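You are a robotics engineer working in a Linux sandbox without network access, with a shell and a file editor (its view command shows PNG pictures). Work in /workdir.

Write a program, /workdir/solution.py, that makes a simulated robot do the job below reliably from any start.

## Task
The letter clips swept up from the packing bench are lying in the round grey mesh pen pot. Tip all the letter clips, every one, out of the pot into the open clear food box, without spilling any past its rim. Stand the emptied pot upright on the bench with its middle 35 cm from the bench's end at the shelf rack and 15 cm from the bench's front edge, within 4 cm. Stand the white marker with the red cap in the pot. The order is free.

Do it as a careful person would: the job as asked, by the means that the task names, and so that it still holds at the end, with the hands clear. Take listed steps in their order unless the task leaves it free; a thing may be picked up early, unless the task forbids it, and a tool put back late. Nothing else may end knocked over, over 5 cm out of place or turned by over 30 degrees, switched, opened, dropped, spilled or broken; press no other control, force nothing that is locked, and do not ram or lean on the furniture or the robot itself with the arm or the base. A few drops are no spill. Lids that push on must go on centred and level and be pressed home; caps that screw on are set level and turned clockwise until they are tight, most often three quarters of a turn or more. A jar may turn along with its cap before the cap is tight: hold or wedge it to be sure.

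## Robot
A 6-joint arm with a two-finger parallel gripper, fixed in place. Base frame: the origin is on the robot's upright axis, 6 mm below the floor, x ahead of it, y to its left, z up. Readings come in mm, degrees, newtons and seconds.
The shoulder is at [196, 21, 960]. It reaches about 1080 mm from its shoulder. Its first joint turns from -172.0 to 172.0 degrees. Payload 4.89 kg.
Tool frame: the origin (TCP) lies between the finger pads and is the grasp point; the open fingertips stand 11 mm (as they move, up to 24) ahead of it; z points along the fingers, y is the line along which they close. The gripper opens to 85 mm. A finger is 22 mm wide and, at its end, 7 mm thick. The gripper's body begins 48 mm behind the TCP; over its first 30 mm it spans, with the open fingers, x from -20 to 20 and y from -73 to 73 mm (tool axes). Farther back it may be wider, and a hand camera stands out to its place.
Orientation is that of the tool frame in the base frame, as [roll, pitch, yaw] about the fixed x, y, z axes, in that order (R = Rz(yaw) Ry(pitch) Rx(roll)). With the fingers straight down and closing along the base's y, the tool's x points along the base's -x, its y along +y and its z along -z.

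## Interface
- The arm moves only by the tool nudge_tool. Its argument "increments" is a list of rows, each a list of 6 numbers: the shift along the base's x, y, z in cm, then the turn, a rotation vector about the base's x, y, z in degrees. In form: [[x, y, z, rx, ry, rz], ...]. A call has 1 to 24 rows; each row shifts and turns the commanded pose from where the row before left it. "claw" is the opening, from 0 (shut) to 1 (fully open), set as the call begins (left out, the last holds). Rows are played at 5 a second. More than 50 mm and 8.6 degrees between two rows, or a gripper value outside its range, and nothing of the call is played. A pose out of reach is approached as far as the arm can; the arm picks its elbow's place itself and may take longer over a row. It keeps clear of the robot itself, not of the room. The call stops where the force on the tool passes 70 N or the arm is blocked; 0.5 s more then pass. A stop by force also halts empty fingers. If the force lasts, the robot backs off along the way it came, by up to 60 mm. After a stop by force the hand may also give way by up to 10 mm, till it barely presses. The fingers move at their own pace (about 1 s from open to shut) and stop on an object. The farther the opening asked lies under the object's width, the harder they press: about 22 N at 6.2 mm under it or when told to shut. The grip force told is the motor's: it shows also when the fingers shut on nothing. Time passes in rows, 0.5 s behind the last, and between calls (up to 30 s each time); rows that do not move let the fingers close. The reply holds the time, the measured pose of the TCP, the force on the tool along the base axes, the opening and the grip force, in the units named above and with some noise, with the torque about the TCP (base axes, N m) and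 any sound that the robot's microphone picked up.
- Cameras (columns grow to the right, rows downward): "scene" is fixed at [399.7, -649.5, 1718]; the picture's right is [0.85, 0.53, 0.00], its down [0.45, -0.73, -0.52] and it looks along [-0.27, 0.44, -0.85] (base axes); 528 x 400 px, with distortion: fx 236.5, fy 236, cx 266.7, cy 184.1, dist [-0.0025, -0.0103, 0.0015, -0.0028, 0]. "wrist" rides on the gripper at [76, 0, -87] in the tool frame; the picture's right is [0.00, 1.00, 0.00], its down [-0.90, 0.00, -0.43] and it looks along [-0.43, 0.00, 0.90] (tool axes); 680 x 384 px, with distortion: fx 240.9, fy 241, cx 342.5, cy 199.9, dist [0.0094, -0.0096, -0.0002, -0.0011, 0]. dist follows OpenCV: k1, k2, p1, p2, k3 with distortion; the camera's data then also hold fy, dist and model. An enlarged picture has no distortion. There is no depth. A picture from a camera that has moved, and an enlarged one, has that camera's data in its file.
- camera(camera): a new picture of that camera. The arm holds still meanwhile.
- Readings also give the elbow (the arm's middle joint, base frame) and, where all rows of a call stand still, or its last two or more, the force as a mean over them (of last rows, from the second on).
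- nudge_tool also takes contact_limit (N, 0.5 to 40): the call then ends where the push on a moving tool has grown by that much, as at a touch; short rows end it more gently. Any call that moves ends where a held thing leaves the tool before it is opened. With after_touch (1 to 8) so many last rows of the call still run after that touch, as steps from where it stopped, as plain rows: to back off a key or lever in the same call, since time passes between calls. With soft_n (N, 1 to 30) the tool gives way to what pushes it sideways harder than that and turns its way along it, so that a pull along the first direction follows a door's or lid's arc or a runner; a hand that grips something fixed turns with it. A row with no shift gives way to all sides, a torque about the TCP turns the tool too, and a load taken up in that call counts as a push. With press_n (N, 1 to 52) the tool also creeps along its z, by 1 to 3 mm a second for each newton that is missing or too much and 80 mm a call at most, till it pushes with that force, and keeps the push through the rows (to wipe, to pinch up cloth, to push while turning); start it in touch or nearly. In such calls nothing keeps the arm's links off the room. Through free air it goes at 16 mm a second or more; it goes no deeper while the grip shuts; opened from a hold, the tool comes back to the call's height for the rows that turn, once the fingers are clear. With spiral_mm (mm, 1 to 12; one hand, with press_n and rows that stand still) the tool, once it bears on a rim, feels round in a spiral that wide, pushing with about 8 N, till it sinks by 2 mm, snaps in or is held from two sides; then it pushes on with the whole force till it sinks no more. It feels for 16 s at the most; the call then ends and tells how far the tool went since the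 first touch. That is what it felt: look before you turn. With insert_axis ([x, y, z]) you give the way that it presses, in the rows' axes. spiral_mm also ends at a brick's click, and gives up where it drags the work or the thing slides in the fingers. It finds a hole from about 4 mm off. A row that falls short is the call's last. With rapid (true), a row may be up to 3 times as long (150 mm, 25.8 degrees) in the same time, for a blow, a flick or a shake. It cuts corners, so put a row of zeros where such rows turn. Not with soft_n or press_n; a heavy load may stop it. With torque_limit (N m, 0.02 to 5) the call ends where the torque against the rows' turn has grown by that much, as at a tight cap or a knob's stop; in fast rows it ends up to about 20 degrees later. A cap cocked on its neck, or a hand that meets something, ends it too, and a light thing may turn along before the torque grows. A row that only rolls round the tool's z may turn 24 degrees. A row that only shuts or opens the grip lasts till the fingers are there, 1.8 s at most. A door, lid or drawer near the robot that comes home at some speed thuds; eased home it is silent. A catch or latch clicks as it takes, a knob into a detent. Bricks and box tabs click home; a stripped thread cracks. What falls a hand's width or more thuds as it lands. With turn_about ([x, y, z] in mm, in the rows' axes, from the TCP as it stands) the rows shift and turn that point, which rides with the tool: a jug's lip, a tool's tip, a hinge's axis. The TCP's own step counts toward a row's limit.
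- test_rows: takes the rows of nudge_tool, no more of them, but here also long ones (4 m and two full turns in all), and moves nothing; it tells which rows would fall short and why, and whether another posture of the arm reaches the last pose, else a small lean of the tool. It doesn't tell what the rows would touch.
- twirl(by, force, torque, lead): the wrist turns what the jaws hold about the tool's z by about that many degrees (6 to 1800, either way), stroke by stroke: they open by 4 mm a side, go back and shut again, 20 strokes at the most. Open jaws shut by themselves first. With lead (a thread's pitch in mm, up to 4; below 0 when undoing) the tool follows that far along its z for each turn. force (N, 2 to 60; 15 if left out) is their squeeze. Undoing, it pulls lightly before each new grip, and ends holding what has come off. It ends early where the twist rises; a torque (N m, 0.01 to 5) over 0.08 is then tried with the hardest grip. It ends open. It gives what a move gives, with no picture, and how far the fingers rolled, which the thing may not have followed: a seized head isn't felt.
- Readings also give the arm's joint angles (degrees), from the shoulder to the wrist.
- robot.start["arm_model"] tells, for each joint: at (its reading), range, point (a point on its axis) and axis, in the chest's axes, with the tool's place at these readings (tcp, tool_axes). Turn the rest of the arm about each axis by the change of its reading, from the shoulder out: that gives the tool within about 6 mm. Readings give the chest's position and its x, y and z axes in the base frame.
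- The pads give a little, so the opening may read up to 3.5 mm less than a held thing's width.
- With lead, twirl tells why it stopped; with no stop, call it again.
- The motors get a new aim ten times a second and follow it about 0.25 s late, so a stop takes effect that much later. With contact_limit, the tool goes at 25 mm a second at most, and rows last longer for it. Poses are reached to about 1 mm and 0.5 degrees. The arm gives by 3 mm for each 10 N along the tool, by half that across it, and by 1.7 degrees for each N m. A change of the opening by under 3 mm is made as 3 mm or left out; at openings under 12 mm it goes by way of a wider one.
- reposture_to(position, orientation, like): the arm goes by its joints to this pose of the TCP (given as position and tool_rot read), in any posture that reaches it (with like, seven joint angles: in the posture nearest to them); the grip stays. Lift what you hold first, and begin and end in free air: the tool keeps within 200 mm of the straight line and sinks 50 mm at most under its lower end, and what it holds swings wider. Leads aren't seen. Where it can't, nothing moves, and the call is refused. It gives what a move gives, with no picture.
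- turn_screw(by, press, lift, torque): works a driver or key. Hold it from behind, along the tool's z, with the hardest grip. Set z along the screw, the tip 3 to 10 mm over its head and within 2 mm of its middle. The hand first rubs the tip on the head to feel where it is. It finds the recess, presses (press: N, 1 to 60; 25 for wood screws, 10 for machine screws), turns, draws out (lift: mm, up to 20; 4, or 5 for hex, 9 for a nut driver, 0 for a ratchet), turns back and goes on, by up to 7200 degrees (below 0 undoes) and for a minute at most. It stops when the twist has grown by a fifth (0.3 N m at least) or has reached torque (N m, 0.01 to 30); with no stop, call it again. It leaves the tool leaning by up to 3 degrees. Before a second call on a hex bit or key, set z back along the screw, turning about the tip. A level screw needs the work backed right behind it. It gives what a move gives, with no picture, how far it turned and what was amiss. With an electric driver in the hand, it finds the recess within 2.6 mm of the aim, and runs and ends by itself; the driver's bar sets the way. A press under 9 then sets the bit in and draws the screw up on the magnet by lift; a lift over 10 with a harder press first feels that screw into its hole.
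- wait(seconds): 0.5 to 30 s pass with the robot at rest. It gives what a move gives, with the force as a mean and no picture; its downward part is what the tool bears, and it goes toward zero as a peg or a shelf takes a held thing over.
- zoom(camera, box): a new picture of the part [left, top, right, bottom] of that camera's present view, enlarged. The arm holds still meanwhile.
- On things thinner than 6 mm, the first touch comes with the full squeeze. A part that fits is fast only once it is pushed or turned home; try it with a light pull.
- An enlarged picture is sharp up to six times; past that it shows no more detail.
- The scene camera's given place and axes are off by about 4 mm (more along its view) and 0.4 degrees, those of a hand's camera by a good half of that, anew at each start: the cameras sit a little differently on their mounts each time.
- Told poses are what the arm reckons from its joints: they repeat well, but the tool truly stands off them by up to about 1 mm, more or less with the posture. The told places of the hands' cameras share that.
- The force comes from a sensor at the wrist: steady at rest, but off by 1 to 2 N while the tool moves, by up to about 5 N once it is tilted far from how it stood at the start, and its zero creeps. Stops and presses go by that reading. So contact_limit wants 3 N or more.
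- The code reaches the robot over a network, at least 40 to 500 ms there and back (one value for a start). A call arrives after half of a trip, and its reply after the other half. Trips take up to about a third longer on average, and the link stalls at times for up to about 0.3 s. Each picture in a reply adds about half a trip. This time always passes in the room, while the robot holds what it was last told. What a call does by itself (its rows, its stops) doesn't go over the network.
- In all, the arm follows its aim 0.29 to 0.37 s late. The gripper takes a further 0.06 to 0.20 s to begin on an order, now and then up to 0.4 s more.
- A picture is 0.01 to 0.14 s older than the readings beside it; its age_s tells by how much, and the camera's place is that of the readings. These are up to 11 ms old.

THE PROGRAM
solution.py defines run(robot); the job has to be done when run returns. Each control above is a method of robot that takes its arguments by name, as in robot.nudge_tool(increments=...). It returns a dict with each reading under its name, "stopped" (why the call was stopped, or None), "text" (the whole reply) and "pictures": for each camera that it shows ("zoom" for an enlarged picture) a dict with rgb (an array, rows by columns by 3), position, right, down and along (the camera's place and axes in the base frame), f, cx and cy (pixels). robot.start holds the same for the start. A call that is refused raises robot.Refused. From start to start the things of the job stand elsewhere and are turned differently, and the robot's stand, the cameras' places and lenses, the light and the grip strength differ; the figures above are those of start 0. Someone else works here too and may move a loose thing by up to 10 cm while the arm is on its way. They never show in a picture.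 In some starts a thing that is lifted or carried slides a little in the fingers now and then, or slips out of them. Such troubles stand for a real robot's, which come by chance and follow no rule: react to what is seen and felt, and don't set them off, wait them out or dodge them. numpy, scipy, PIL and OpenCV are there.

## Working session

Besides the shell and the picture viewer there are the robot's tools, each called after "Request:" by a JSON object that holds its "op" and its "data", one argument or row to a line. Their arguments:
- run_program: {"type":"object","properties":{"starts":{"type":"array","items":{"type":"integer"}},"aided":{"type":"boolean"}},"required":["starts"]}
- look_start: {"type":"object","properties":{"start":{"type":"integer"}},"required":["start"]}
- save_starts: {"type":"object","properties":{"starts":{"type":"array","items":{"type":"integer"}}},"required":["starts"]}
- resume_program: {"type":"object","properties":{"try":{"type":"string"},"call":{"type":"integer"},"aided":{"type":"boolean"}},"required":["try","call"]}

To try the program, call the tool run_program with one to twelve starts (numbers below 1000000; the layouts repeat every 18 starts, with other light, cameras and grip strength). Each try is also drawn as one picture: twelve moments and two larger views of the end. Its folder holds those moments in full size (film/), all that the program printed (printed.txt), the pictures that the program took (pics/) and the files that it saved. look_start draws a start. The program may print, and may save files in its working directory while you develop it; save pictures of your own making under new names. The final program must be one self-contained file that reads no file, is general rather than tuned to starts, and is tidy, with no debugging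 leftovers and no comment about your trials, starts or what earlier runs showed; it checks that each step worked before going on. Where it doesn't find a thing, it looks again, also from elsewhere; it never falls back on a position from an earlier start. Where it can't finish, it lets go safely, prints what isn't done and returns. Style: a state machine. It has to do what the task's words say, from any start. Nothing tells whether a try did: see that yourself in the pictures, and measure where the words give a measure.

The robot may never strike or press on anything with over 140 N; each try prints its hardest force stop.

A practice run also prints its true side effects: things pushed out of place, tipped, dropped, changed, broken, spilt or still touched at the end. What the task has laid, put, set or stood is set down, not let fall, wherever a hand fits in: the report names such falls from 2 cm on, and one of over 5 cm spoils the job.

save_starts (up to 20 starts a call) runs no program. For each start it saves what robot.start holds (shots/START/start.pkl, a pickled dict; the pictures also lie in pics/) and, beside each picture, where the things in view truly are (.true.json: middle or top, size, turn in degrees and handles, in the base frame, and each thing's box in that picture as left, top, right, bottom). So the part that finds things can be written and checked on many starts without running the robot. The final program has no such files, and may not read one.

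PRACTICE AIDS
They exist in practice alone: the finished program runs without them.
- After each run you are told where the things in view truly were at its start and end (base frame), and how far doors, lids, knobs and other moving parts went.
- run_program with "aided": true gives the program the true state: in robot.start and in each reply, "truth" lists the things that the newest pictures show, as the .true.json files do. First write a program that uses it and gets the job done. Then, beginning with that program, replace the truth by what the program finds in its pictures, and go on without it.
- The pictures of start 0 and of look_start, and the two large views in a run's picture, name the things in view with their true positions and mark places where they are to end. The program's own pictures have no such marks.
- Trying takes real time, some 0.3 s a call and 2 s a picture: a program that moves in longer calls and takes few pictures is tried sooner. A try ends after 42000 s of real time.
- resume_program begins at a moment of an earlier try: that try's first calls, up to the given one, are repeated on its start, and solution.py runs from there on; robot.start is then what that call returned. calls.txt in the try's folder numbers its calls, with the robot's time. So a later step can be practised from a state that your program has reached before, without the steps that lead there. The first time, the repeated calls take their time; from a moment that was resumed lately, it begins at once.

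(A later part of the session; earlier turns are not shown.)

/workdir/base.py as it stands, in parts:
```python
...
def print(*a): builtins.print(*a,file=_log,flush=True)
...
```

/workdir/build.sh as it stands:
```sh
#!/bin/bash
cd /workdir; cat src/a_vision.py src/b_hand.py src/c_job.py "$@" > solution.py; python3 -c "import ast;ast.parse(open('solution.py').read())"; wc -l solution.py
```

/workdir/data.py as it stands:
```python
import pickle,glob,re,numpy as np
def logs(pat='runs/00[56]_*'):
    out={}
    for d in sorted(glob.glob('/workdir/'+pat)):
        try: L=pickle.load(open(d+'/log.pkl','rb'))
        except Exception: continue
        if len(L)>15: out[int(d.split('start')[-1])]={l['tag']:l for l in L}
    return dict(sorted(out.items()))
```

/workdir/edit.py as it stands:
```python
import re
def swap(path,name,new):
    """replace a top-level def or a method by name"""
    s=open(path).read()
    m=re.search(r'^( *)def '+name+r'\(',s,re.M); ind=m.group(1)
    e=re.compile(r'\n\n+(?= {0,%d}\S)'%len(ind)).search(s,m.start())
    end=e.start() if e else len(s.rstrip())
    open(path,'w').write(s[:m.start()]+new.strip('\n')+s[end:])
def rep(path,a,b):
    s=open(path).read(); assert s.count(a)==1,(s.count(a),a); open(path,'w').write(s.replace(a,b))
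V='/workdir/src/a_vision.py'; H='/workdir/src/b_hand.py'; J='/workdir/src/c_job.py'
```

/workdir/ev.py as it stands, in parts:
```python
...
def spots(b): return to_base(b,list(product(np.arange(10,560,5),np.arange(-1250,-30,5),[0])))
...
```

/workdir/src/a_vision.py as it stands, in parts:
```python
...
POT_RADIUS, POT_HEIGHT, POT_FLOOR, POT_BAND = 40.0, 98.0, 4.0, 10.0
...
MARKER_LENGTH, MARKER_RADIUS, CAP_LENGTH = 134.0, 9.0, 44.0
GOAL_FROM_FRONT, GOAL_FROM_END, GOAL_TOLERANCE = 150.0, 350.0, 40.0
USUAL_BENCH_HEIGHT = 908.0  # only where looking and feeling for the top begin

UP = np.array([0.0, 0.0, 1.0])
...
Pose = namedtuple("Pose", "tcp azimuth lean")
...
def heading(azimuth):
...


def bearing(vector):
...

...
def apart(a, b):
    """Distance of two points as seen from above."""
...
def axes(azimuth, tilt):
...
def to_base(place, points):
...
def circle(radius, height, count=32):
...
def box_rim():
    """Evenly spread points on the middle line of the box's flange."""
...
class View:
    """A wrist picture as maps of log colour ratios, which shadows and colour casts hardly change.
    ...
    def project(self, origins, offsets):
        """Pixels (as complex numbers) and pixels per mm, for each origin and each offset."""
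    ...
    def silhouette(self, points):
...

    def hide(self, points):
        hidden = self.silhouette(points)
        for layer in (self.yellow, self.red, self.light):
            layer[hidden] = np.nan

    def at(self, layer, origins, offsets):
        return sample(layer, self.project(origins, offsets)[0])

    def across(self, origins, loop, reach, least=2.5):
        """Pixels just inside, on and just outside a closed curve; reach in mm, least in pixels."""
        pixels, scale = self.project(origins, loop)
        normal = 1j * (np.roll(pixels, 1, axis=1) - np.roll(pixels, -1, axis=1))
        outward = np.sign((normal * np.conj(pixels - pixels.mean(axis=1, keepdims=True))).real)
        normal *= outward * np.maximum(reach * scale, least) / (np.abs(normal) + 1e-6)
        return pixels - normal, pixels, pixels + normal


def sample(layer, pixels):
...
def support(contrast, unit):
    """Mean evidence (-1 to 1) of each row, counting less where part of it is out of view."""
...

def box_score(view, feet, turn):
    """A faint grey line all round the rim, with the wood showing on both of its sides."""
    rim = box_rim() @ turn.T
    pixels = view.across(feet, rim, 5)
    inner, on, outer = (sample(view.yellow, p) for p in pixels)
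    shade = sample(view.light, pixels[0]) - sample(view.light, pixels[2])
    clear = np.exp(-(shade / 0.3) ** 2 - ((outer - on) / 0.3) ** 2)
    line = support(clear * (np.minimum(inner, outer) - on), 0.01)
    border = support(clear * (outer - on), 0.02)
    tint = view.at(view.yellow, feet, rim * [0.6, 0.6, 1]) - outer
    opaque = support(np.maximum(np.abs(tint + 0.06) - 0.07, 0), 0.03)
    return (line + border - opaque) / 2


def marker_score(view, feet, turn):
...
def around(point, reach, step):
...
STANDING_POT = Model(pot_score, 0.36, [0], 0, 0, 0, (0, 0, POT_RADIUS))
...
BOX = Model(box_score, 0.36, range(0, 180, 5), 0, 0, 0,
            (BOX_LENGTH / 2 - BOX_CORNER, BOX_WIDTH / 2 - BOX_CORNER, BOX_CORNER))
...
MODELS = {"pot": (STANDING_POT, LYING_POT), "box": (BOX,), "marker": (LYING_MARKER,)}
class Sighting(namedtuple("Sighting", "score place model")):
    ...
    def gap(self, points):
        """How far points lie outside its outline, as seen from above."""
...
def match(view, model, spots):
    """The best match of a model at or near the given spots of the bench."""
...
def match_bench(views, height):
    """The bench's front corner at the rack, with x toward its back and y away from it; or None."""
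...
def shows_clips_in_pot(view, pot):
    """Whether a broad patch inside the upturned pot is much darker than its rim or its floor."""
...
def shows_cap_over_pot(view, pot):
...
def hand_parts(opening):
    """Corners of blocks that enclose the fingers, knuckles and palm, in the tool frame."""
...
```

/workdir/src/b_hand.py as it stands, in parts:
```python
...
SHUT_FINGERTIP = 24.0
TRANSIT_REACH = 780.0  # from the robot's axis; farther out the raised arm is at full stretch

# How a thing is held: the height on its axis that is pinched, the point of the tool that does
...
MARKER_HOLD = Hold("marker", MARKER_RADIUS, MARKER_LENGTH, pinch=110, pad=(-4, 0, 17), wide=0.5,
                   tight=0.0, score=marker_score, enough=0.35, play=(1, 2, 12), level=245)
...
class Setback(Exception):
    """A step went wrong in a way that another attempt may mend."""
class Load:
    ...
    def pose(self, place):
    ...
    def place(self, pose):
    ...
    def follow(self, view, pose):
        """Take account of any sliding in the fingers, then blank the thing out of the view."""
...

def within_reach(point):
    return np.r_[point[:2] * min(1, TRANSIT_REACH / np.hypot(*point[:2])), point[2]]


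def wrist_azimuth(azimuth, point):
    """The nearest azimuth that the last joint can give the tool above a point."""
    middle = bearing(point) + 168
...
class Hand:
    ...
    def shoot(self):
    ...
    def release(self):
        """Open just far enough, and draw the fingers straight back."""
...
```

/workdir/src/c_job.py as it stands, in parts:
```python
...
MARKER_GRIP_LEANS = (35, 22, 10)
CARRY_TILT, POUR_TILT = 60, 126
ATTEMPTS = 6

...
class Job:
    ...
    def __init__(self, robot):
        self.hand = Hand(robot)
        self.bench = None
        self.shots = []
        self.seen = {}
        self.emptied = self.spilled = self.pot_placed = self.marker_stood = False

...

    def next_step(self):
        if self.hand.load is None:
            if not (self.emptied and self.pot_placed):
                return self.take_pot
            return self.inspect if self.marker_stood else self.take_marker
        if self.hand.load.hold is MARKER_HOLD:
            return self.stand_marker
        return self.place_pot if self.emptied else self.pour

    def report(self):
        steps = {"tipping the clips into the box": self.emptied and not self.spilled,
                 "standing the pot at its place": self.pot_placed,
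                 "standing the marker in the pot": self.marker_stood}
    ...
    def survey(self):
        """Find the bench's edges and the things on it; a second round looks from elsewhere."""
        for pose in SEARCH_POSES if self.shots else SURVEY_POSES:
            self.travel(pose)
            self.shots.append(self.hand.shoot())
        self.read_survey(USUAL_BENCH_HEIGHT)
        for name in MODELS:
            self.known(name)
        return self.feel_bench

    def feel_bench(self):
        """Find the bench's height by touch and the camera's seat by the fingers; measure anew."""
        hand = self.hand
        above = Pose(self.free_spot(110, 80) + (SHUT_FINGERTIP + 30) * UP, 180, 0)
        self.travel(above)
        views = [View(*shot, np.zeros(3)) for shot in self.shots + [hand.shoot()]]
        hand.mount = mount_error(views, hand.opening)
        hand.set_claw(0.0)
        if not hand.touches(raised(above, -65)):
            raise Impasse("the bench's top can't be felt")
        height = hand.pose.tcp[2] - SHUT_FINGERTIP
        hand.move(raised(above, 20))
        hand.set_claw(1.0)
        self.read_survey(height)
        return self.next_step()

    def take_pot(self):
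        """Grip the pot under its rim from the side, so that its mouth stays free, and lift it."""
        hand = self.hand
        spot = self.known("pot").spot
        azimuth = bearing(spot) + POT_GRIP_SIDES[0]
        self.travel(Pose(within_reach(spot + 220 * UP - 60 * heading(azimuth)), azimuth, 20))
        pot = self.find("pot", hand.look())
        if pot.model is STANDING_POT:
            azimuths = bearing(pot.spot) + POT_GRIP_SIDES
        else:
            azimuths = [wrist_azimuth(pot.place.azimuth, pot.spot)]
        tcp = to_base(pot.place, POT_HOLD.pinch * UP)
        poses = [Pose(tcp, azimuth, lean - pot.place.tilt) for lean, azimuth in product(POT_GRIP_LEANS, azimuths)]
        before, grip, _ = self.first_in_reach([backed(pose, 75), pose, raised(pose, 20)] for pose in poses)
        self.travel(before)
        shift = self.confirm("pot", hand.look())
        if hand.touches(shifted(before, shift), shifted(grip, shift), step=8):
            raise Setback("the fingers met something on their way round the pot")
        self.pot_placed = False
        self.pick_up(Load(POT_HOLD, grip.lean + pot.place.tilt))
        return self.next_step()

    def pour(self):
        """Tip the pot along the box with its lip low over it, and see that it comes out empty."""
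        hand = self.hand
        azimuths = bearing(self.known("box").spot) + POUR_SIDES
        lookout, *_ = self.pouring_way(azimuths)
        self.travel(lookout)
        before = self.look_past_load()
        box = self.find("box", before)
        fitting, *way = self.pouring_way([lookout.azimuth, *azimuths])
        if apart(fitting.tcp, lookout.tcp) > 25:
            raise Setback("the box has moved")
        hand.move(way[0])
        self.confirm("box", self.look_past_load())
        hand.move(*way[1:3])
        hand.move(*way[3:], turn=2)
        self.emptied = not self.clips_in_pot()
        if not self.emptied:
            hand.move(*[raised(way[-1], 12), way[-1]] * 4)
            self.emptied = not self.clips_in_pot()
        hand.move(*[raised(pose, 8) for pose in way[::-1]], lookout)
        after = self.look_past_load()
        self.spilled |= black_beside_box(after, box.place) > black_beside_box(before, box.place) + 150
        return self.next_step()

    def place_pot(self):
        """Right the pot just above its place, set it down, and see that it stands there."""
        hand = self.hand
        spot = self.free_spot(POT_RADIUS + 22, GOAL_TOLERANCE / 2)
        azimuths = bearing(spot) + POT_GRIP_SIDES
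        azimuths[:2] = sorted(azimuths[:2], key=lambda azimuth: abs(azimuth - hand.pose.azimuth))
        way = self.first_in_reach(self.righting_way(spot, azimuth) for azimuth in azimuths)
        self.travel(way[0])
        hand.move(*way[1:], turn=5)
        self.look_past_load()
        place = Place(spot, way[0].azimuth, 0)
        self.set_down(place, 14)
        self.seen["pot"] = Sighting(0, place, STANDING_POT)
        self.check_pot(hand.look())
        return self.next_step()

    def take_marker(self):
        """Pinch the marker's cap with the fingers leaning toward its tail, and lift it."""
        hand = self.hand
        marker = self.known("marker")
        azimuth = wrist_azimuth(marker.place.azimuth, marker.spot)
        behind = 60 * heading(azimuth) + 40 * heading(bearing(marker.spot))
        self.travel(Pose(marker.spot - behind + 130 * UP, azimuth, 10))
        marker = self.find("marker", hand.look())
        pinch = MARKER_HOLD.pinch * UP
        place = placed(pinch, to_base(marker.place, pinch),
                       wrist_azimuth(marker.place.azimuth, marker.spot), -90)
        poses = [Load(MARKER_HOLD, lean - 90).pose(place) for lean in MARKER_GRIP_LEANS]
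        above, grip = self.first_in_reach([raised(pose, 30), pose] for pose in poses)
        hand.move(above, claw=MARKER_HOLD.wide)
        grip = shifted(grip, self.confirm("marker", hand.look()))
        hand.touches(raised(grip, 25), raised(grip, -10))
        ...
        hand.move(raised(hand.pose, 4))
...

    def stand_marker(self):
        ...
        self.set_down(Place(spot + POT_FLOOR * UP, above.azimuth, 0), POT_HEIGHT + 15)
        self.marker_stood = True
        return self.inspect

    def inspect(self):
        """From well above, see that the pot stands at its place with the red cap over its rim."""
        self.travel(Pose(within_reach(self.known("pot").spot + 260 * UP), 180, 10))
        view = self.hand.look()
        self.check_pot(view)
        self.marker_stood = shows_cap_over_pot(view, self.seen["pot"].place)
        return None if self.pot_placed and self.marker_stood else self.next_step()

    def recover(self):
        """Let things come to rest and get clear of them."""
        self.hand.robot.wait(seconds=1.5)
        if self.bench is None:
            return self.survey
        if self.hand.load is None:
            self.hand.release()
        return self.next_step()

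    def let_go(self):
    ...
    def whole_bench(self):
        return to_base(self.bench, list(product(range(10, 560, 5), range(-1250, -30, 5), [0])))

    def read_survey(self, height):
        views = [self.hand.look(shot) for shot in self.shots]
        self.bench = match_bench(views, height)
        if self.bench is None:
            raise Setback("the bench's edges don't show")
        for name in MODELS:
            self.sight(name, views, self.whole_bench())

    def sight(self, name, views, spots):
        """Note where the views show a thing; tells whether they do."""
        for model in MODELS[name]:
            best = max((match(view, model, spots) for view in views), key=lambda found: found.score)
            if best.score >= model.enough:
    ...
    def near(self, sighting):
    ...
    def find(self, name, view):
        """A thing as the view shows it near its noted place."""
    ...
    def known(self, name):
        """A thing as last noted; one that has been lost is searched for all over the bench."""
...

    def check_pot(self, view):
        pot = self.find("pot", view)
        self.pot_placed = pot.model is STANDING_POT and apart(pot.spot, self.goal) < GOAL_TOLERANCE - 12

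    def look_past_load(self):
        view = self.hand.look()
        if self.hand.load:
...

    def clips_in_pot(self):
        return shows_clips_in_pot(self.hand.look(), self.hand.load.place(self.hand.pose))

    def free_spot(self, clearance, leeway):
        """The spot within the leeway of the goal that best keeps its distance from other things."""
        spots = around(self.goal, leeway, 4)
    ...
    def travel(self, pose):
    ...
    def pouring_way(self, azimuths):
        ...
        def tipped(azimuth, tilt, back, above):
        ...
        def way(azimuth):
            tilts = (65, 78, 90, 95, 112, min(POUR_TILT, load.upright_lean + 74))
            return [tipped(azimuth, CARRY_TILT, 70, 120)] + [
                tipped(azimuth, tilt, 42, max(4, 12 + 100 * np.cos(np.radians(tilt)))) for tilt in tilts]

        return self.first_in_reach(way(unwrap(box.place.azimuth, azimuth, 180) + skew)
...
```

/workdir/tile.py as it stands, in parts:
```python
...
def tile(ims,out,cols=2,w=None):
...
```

```bash
cd /workdir && python3 - <<'E'
from edit import *
swap(V,'hide','''
    def hide(self, points):
        self.blank(self.silhouette(points))

    def blank(self, mask):
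        for layer in (self.yellow, self.red, self.light):
            layer[mask] = np.nan

    def keep_to(self, bench):
        """Blank what lies beyond the bench's edges, and count yellowness from that of its wood."""
        rows, columns = np.indices(self.light.shape)
        rays = np.dstack([columns, rows, np.ones_like(rows)]) @ np.linalg.inv(self.matrix).T
        hits = self.eye + rays * (self.eye[2] - bench.foot[2]) / np.maximum(-rays[..., 2:], 1e-3)
        depth, past_end, _ = np.moveaxis((hits - bench.foot) @ axes(bench.azimuth, 0), -1, 0)
        self.blank((depth < 4) | (past_end > -4))
        self.yellow -= np.nanmedian(self.yellow[(depth < WORK_DEPTH) & (past_end > -WORK_LENGTH)])
''')
rep(V,"USUAL_BENCH_HEIGHT =","WORK_DEPTH, WORK_LENGTH = 560, 1250  # the part of the bench that is searched\nUSUAL_BENCH_HEIGHT =")
rep(J,"product(range(10, 560, 5), range(-1250, -30, 5), [0])","product(range(10, WORK_DEPTH, 5), range(-WORK_LENGTH, -30, 5), [0])")
E
cat > ev11.py <<'E'
from ev import *
import pickle
from multiprocessing import Pool
C=pickle.load(open('cases.pkl','rb'))
for c in C:
    for v in c['views']+c['close']: v.keep_to(c['bench'])
def parts(view, feet, turn):
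    rim = box_rim() @ turn.T
    top = view.across(feet, rim, 5)
    inner, on, outer = (sample(view.yellow, p) for p in top)
    shade = sample(view.light, top[0]) - sample(view.light, top[2])
    clear = np.exp(-(shade / 0.3) ** 2 - ((outer - on) / 0.3) ** 2)
    line = support(clear * (np.minimum(inner, outer) - on), 0.01)
    border = support(clear * (outer - on), 0.02)
    tint = view.at(view.yellow, feet, np.r_[rim * [0.75, 0.75, 1], rim[::2]*[.35,.35,1]])
    film = support(0.045-np.abs(tint + 0.075), 0.015)
    foot = view.across(feet, (box_rim()*[0.88,0.8,0]) @ turn.T, 5)[2]
    beyond = np.where(((foot-top[2])*np.conj(top[2]-top[1])).real>0, foot, top[2]) + (top[2]-top[1])*0.5
    out=sample(view.yellow,beyond)
    wood = support(0.06-np.abs(out-0.02),0.015)
    step = support(0.06-np.abs(out-on-0.07),0.015)
    return line,border,film,wood,step
def mk(w):
    return lambda v,f,t: sum(a*b for a,b in zip(w,parts(v,f,t)))/sum(w)
def f(i):
    c=C[i]; S=spots(c['bench']); d=np.hypot(*(S-c['box'])[:,:2].T); R=[]
    for v in c['views']:
        a=match(v,M,S[d<20]); b=match(v,M,S[d>60][::2])
        R.append((a.score,apart(a.spot,c['box']),b.score,((b.spot-c['bench'].foot)@axes(c['bench'].azimuth,0))[:2],np.ravel(parts(v,a.place.foot[None],axes(a.place.azimuth,0))),np.ravel(parts(v,b.place.foot[None],axes(b.place.azimuth,0)))))
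    t=max(R,key=lambda r:r[0]); p=max(R,key=lambda r:r[2]); I=lambda x:np.int32(np.array(x)*100)
    o=f"{c['s']} {I([r[0] for r in R])} e{t[1]:.0f} {I(t[4])} FP {I(p[2])} {np.int32(p[3])} {I(p[5])}"
    for v in c['close']:
        a=match(v,M,around(c['box']+[2,2,0],130,4)); o+=f" | {I(a.score)} e{apart(a.spot,c['box']):.0f}"
    return o
cv2.setNumThreads(1)
M=BOX._replace(score=mk(eval(sys.argv[1]))) if sys.argv[1:] else BOX
with Pool(2) as p:
    for o in p.imap(f,range(len(C))): print(o,flush=True)
E
time python3 ev11.py 1,1,1,1,1
```

```text
0 [52 59 60] e6 [40 64 49 75 72] FP 22 [ 224 -510] [ 1 22 18 58 10] | 45 e1 | 38 e9
1 [55 57 59] e4 [29 66 69 65 68] FP 27 [ 170 -590] [ 4 30 35 51 14] | 47 e2 | 35 e9
2 [50 60 59] e4 [50 68 60 73 50] FP 24 [ 234 -559] [ 0 25 19 50 23] | 48 e4 | 36 e22
3 [55 59 57] e4 [38 73 68 75 42] FP 23 [  34 -501] [-13  27  25  52  26] | 52 e2 | 36 e17
4 [39 52 62] e3 [38 66 66 67 71] FP 18 [  22 -362] [-12  19  34  42  10] | 36 e4 | 36 e14
5 [43 59 60] e2 [29 66 58 73 72] FP 21 [  375 -1213] [-27  45   8  42  37] | 47 e3 | 37 e27
6 [59 56 61] e6 [24 69 67 70 72] FP 27 [ 160 -520] [ 1 34 35 46 16] | 37 e4 | 33 e7
7 [57 56 61] e5 [32 67 57 74 74] FP 26 [ 225 -560] [ 7 29 27 50 16] | 43 e3 | 42 e15
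8 [54 59 61] e5 [40 66 65 72 60] FP 20 [  31 -594] [-27  25  37  44  21] | 30 e3 | 29 e2
9 [55 56 60] e3 [30 69 70 67 65] FP 24 [ 118 -620] [ 7 32 55  5 19] | 46 e2 | 41 e9
10 [55 54 58] e4 [46 60 71 43 71] FP 26 [  34 -654] [12 27 55 11 25] | 51 e3 | 44 e5
11 [45 51 49] e4 [ 8 61 66 68 54] FP 19 [ 550 -329] [ 2  2 26 34 30] | 45 e4 | 36 e15
12 [48 53 54] e5 [45 53 47 62 61] FP 23 [ 120 -475] [-3 23 19 62 15] | 46 e3 | 37 e18
13 [64 54 57] e4 [50 69 69 70 64] FP 23 [ 204 -584] [ 7 26 33 46  4] | 39 e1 | 34 e28
14 [54 57 47] e3 [39 60 67 60 57] FP 21 [  280 -1162] [14 15  0 51 24] | 45 e3 | 36 e5
15 [52 63 45] e1 [53 66 58 71 68] FP 27 [  59 -568] [12 33 35 35 21] | 47 e3 | 42 e4
16 [60 60 57] e2 [54 65 34 74 73] FP 23 [  31 -529] [-12  27  21  56  23] | 46 e3 | 42 e14
17 [50 47 45] e2 [41 49 49 52 61] FP 24 [ 116 -545] [ 4 31 36 32 17] | 33 e2 | 42 e1
18 [60 62 52] e3 [47 75 66 74 47] FP 24 [  33 -527] [-10  25  31  52  22] | 46 e0 | 36 e8
19 [60 61 52] e1 [44 70 61 67 61] FP 26 [ 166 -590] [ 1 26 26 60 15] | 48 e2 | 31 e32
20 [55 58 46] e2 [53 64 39 72 63] FP 21 [  374 -1233] [-40  38  44  50  14] | 51 e3 | 40 e6
22 [63 54 37] e2 [48 67 58 68 74] FP 19 [ 127 -608] [ 3 25 24 39  6] | 46 e2 | 38 e2
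23 [57 58 43] e2 [24 68 60 74 62] FP 22 [ 305 -515] [-1 29 10 52 20] | 50 e2 | 42 e17
24 [57 56 55] e3 [17 63 62 69 73] FP 28 [ 157 -527] [-3 36 35 54 19] | 50 e2 | 39 e7
25 [61 49 58] e6 [34 68 59 74 68] FP 27 [ 222 -560] [10 31 28 46 19] | 30 e2 | 32 e42
real	1m4.989s
user	2m1.008s
sys	0m0.761s
```

```bash
cd /workdir && python3 - <<'E'
s=open('ev11.py').read()
a=s.index('    o=f"{c'); 
s=s[:a]+'''    far=[r[2] for r in R if r[3][0]>330]
    o=[100*t[0],t[1],100*p[2],100*max(far+[0])]
    for v in c['close']:
        a=match(v,M,around(c['box']+[2,2,0],130,4)); o+=[100*a.score,apart(a.spot,c['box'])]
    return o
cv2.setNumThreads(1)
for w in sys.argv[1:]:
    M=BOX._replace(score=mk(eval(w)))
    with Pool(2) as p: A=np.int32(np.round(p.map(f,range(len(C)))))
    print(w)
    for n,r in zip('best err fp farfp close e near e'.split(),A.T): print(n,np.sort(r)[[0,1,2,12,-3,-2,-1]],end=' ')
    print()
'''
open('ev11.py','w').write(s)
E
python3 ev11.py 2,2,1,1,1 2,2,1,0,1 2,1,1,1,0 3,3,1,1,0
```

```text
2,2,1,1,1
best [49 49 53 58 62 63 63] err [0 1 1 2 5 5 6] fp [17 18 18 21 25 26 27] farfp [ 0  0  0  0 19 20 20] close [32 38 39 50 53 53 55] e [1 1 1 2 3 4 4] near [36 36 37 41 44 45 46] e [ 1  1  2 13 26 28 42] 
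2,2,1,0,1
best [47 49 50 56 61 61 62] err [0 1 1 3 5 5 6] fp [15 15 16 19 25 26 27] farfp [ 0 10 12 16 20 20 20] close [34 39 40 50 53 54 55] e [0 1 1 2 3 3 4] near [36 36 36 41 44 44 48] e [ 1  1  2 13 21 26 42] 
2,1,1,1,0
best [47 48 48 56 63 64 64] err [0 1 1 2 4 4 4] fp [17 17 17 22 26 26 27] farfp [ 0  0  0 17 20 20 20] close [29 45 50 53 57 57 57] e [0 1 1 2 3 3 4] near [37 39 41 47 49 50 51] e [ 1  1  3  9 23 33 37] 
3,3,1,1,0
best [47 49 50 58 65 65 67] err [0 1 1 2 4 4 4] fp [18 18 19 21 25 25 25] farfp [ 0  0  0 17 21 23 24] close [31 51 53 56 58 59 59] e [0 1 1 1 3 3 3] near [39 41 42 48 51 51 53] e [ 0  1  2  9 23 33 37] 
```

```bash
cd /workdir && python3 - <<'E'
from edit import *
swap(V,'box_score','''
def box_score(view, feet, turn):
    """A faint grey line all round the rim, with bare wood outside and slightly greyed wood inside."""
    rim = box_rim() @ turn.T
    pixels = view.across(feet, rim, 5)
    inner, on, outer = (sample(view.yellow, p) for p in pixels)
    shade = sample(view.light, pixels[0]) - sample(view.light, pixels[2])
    clear = np.exp(-(shade / 0.3) ** 2 - ((outer - on) / 0.3) ** 2)
    line = support(clear * (np.minimum(inner, outer) - on), 0.01) + support(clear * (outer - on), 0.02)
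    inside = view.at(view.yellow, feet, rim * [0.7, 0.7, 1])
    outside = view.at(view.yellow, feet, rim * [1.25, 1.25, 0.5])
    tints = support(0.045 - np.abs(inside + 0.075), 0.015) + support(0.06 - np.abs(outside - 0.02), 0.015)
    return (3 * line + tints) / 8
''')
E
cat > v6.py <<'E'
from ev import *
from tile import tile
import pickle
C=pickle.load(open('cases.pkl','rb')); R=[]
for c in C:
    if c['s']==17: continue
    for k,v in enumerate(c['close']):
        v.keep_to(c['bench']); a=match(v,BOX,around(c['box']+[2,2,0],130,4)); R.append((k,a.score,apart(a.spot,c['box']),c['s'],v,a))
sel=sorted([r for r in R if r[0]==0],key=lambda r:r[1])[:2]+sorted([r for r in R if r[0]==1],key=lambda r:-r[2])[:2]; ims=[]
for k,sc,e,s,v,a in sel:
    print(k,round(sc,2),round(e),s); im=cv2.cvtColor(np.uint8(np.clip(np.nan_to_num(v.yellow/0.3+0.7)*255,0,255)),cv2.COLOR_GRAY2BGR)
    for z in v.project(np.zeros(3),to_base(a.place,box_rim()))[0][0]: cv2.circle(im,(int(z.real),int(z.imag)),1,(0,0,255),-1)
    ims.append(im)
tile(ims,'pics/t.png',2)
E
python3 v6.py
```

```text
0 0.52 3 3
0 0.53 1 8
1 0.4 41 16
1 0.41 32 23
```

View /workdir/pics/t.png

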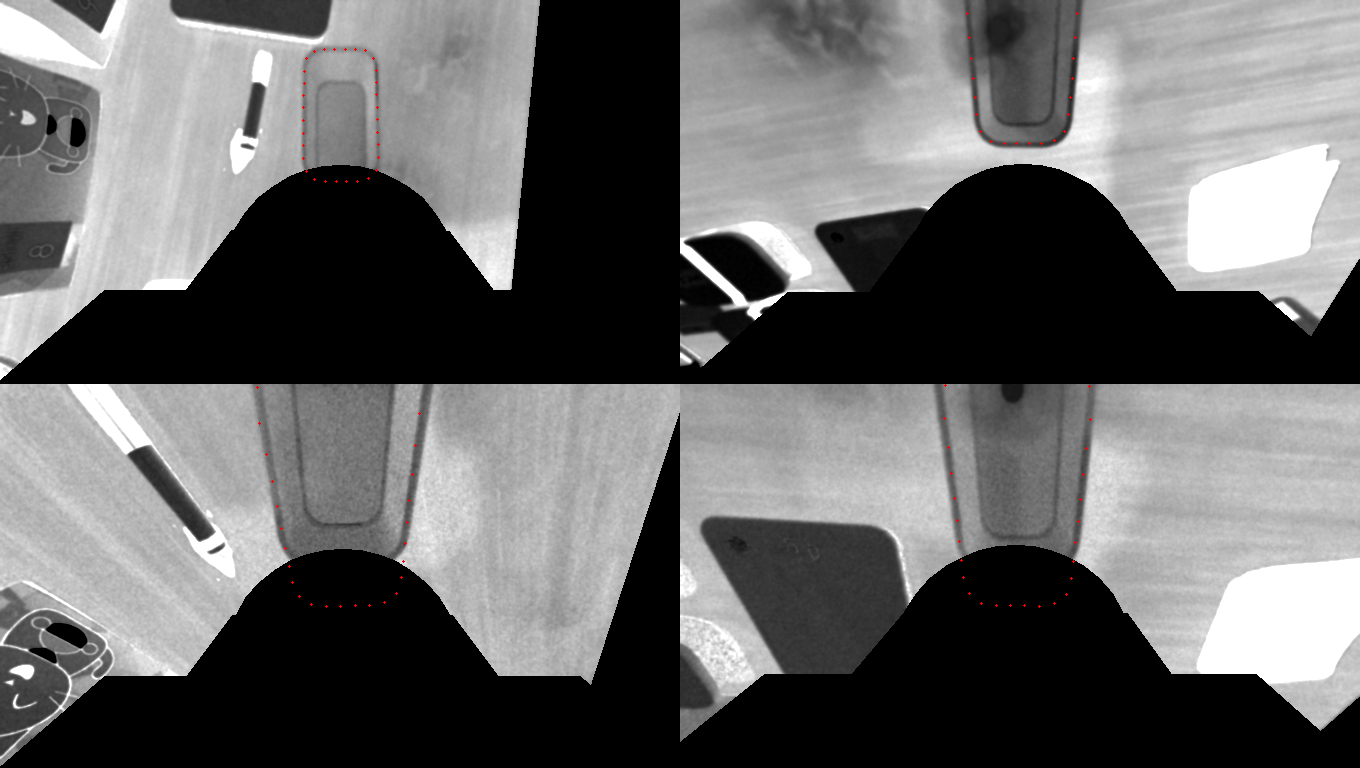

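```bash
cd /workdir && python3 - <<'E'
from edit import *
s=open(J).read()
s=s.replace("self.look_past_load()","self.look()").replace('"pot", hand.look()','"pot", self.look()').replace('"marker", hand.look()','"marker", self.look()').replace("self.check_pot(hand.look())","self.check_pot(self.look())")
open(J,'w').write(s)
swap(J,'look_past_load','''
    def look(self):
        """A view of the bench; it also brings the place of a load in the hand up to date."""
        view = self.hand.view(self.hand.shoot())
        if self.hand.load:
            self.hand.load.follow(view, self.hand.pose)
        view.keep_to(self.bench)
        return view
''')
swap(H,'look','''
    def view(self, shot):
        view = View(*shot, self.mount)
        for part in hand_parts(self.opening):
            view.hide(view.tcp + part @ view.tool.T)
        return view
''')
swap(J,'clips_in_pot','''
    def clips_in_pot(self):
        hand = self.hand
        return shows_clips_in_pot(hand.view(hand.shoot()), hand.load.place(hand.pose))
''')
swap(J,'read_survey','''
    def read_survey(self, height):
        views = [self.hand.view(shot) for shot in self.shots]
        self.bench = match_bench(views, height)
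        if self.bench is None:
            raise Setback("the bench's edges don't show")
        for view in views:
            view.keep_to(self.bench)
        self.seen.clear()
        for name in MODELS:
            self.sight(name, views, self.whole_bench())
''')
swap(J,'next_step','''
    def next_step(self):
        if not self.height_felt:
            return self.feel_bench if self.bench else self.survey
        if self.hand.load is None:
            if not (self.emptied and self.pot_placed):
                return self.take_pot
            return self.take_marker if "marker" in self.seen else self.inspect
        if self.hand.load.hold is MARKER_HOLD:
            return self.stand_marker
        return self.place_pot if self.emptied else self.pour
''')
rep(J,"        self.emptied = self.spilled =","        self.height_felt = False\n        self.emptied = self.spilled =")
rep(J,'''        self.read_survey(height)
        return self.next_step()''','''        self.read_survey(height)
        self.height_felt = True
        self.known("box")
        return self.next_step()''')
rep(J,'''        for name in MODELS:
            self.known(name)
        return self.feel_bench''','''        return self.next_step()''')
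rep(J,'''        self.marker_stood = True
        return self.inspect''','''        return self.inspect''')
swap(J,'inspect','''
    def inspect(self):
        """From well above, see that the pot stands at its place with the red cap over its rim."""
        self.travel(Pose(within_reach(self.known("pot").spot + 260 * UP), 180, 10))
        view = self.look()
        pot = self.check_pot(view)
        spots = self.near(pot)
        lies_beside = self.sight("marker", [view], spots[pot.gap(spots) > MARKER_RADIUS])
        self.marker_stood = shows_cap_over_pot(view, pot.place) and not lies_beside
        if not self.pot_placed:
            return self.take_pot
        return None if self.marker_stood else self.take_marker
''')
swap(J,'check_pot','''
    def check_pot(self, view):
        pot = self.find("pot", view)
        self.pot_placed = pot.model is STANDING_POT and apart(pot.spot, self.goal) < GOAL_TOLERANCE - 6
        return pot
''')
rep(J,"GOAL_TOLERANCE / 2)","GOAL_TOLERANCE - 12)")
swap(J,'recover','''
    def recover(self):
        """Let things come to rest, and draw empty fingers out from among them."""
        hand = self.hand
        hand.robot.wait(seconds=2)
        if hand.load is None and hand.pose.tcp[2] < self.height + POT_HEIGHT + SHUT_FINGERTIP:
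            hand.release()
        return self.next_step()
''')
rep(J,'''        behind = 60 * heading(azimuth) + 40 * heading(bearing(marker.spot))
        self.travel(Pose(marker.spot - behind + 130 * UP, azimuth, 10))''','''        self.travel(Pose(within_reach(marker.spot + 130 * UP - 60 * heading(azimuth)), azimuth, 10))''')
rep(H,"TRANSIT_REACH = 780.0  # from the robot's axis; farther out the raised arm is at full stretch\n","")
swap(H,'within_reach','''
def within_reach(point):
    """A point drawn in toward the robot's axis where a hanging hand would not get that far out."""
    reach = 920 - 0.57 * (point[2] - USUAL_BENCH_HEIGHT)
    return np.r_[point[:2] * min(1, reach / np.hypot(*point[:2])), point[2]]
''')
rep(J,'''            tilts = (65, 78, 90, 95, 112, min(POUR_TILT, load.upright_lean + 74))
            return [tipped(azimuth, CARRY_TILT, 70, 120)] + [
                tipped(azimuth, tilt, 42, max(4, 12 + 100 * np.cos(np.radians(tilt)))) for tilt in tilts]
''','''            return [tipped(azimuth, min(tilt, load.upright_lean + STEEPEST_LEAN), back, above)
                    for tilt, back, above in POUR_STAGES]
''')
rep(J,"CARRY_TILT, POUR_TILT = 60, 126\nATTEMPTS = 6",'''# The pot's tilt, and its lip's distance before the box's middle and height over the box's rim.
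POUR_STAGES = ((60, 75, 120), (65, 60, 54), (78, 42, 33), (90, 42, 12), (95, 42, 4), (112, 42, 4),
               (126, 42, 4))
STEEPEST_LEAN = 74
ATTEMPTS = 8''')
E
./build.sh src/dev_tail.py; grep -n -B3 -A3 'left the tool' runs/008_start10/calls.txt | cut -c1-160; grep -n 'wait' runs/008_start10/calls.txt | cut -c1-100; grep -B4 -A1 'left the tool' runs/012_start23/log.txt
```

```text
977 solution.py
89:89 163.2 s wait
   confirm marker . -> [1.5 0.5 0. ]
  t125.8 [872.4 -89.  934.3] 89 35 w 42.2 F [-1.5, -0.1, 1.7] stopped in row 13: the force on the tool changed by as much as was asked; the commanded po 
  t126.8 [872.2 -88.9 938.2] 89 35 w 42.2 F [-1.5, 0.6, 1.0]  
  t129.4 [872.  -88.9 938. ] 89 35 w 20.7 F [-1.3, -0.3, 0.3]  
  t130.9 [872.4 -89.1 958.4] 89 35 w 0.0 F [-1.0, 0.2, 0.7] stopped in row 2: the held thing left the tool; the commanded pose is now the measured one 
== recover
```

Request:
{"op": "run_program", "data": {
  "starts": [17]
}}

```text
start 17: the program ran to its end; ended at 151 s after 63 calls; force stops 0; side effects: none; picture: runs/013_start17/film.png
truly, at the start (base frame, mm): pen pot middle [565.0, -412.0, 949.0], turned 0.0 degrees; food box middle [526.0, -163.0, 930.0], turned 179.0 degrees; letter clip middle [565.0, -410.0, 910.0], turned 0.0 degrees; letter clip middle [565.0, -410.0, 923.0], turned 0.0 degrees; letter clip middle [565.0, -410.0, 936.0], turned 0.0 degrees; packing bench top [846.0, -447.0, 900.0], turned -96.0 degrees; marker pen middle [847.0, -165.0, 909.0], turned -6.0 degrees
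truly, at the end (base frame, mm): pen pot middle [632.0, 25.0, 949.0], turned 39.0 degrees; food box middle [525.0, -163.0, 930.0], turned 178.0 degrees; letter clip middle [554.0, -171.0, 911.0], turned 34.0 degrees; letter clip middle [492.0, -163.0, 925.0], turned -22.0 degrees; letter clip middle [483.0, -175.0, 920.0], turned -112.0 degrees; packing bench top [846.0, -447.0, 900.0], turned -96.0 degrees; marker pen middle [633.0, 25.0, 964.0], turned 62.0 degrees; marker cap middle [634.0, 26.0, 1016.0], turned 62.0 degrees; clip tail middle [552.0, -167.0, 906.0], turned to -0.0 degrees (shut 0.0, open 22.0); clip tail middle [491.0, -164.0, 918.0], turned to -0.0 degrees (shut 0.0, open 22.0); clip tail middle [480.0, -170.0, 923.0], turned to -0.0 degrees (shut 0.0, open 22.0); cleaning cloth middle [892.0, 151.0, 913.0], its own corners [[821.0, 227.0, 903.0], [816.0, 213.0, 909.0], [809.0, 216.0, 915.0], [830.0, 227.0, 921.0]], 28% lying open; top drawer middle [732.0, 8.0, 770.0], slid to 0.0 (shut 0.0, open 475.0)
truly, parts that move: clip tail turns from 0 (shut) to 22 (open) degrees: -0 at the start, -0 to -0 on the way, -0 at the end; top drawer slides from 0 (shut) to 475 (open) mm: 0 at the start, 0 to 0 on the way, 0 at the end; second drawer slides from 0 (shut) to 475 (open) mm: 0 at the start, 0 to 0 on the way, 0 at the end; kitchen scale tare button slides from 0 (shut) to 2 (open) mm: -0 at the start, -0 to -0 on the way, -0 at the end; clip tail turns from 0 (shut) to 22 (open) degrees: -0 at the start, -0 to -0 on the way, -0 at the end; clip tail turns from 0 (shut) to 22 (open) degrees: -0 at the start, -0 to -0 on the way, -0 at the end; clip tail turns from 0 (shut) to 22 (open) degrees: -0 at the start, -0 to -0 on the way, -0 at the end
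The job is done.
goal [634.8  28.1 900.7]
```

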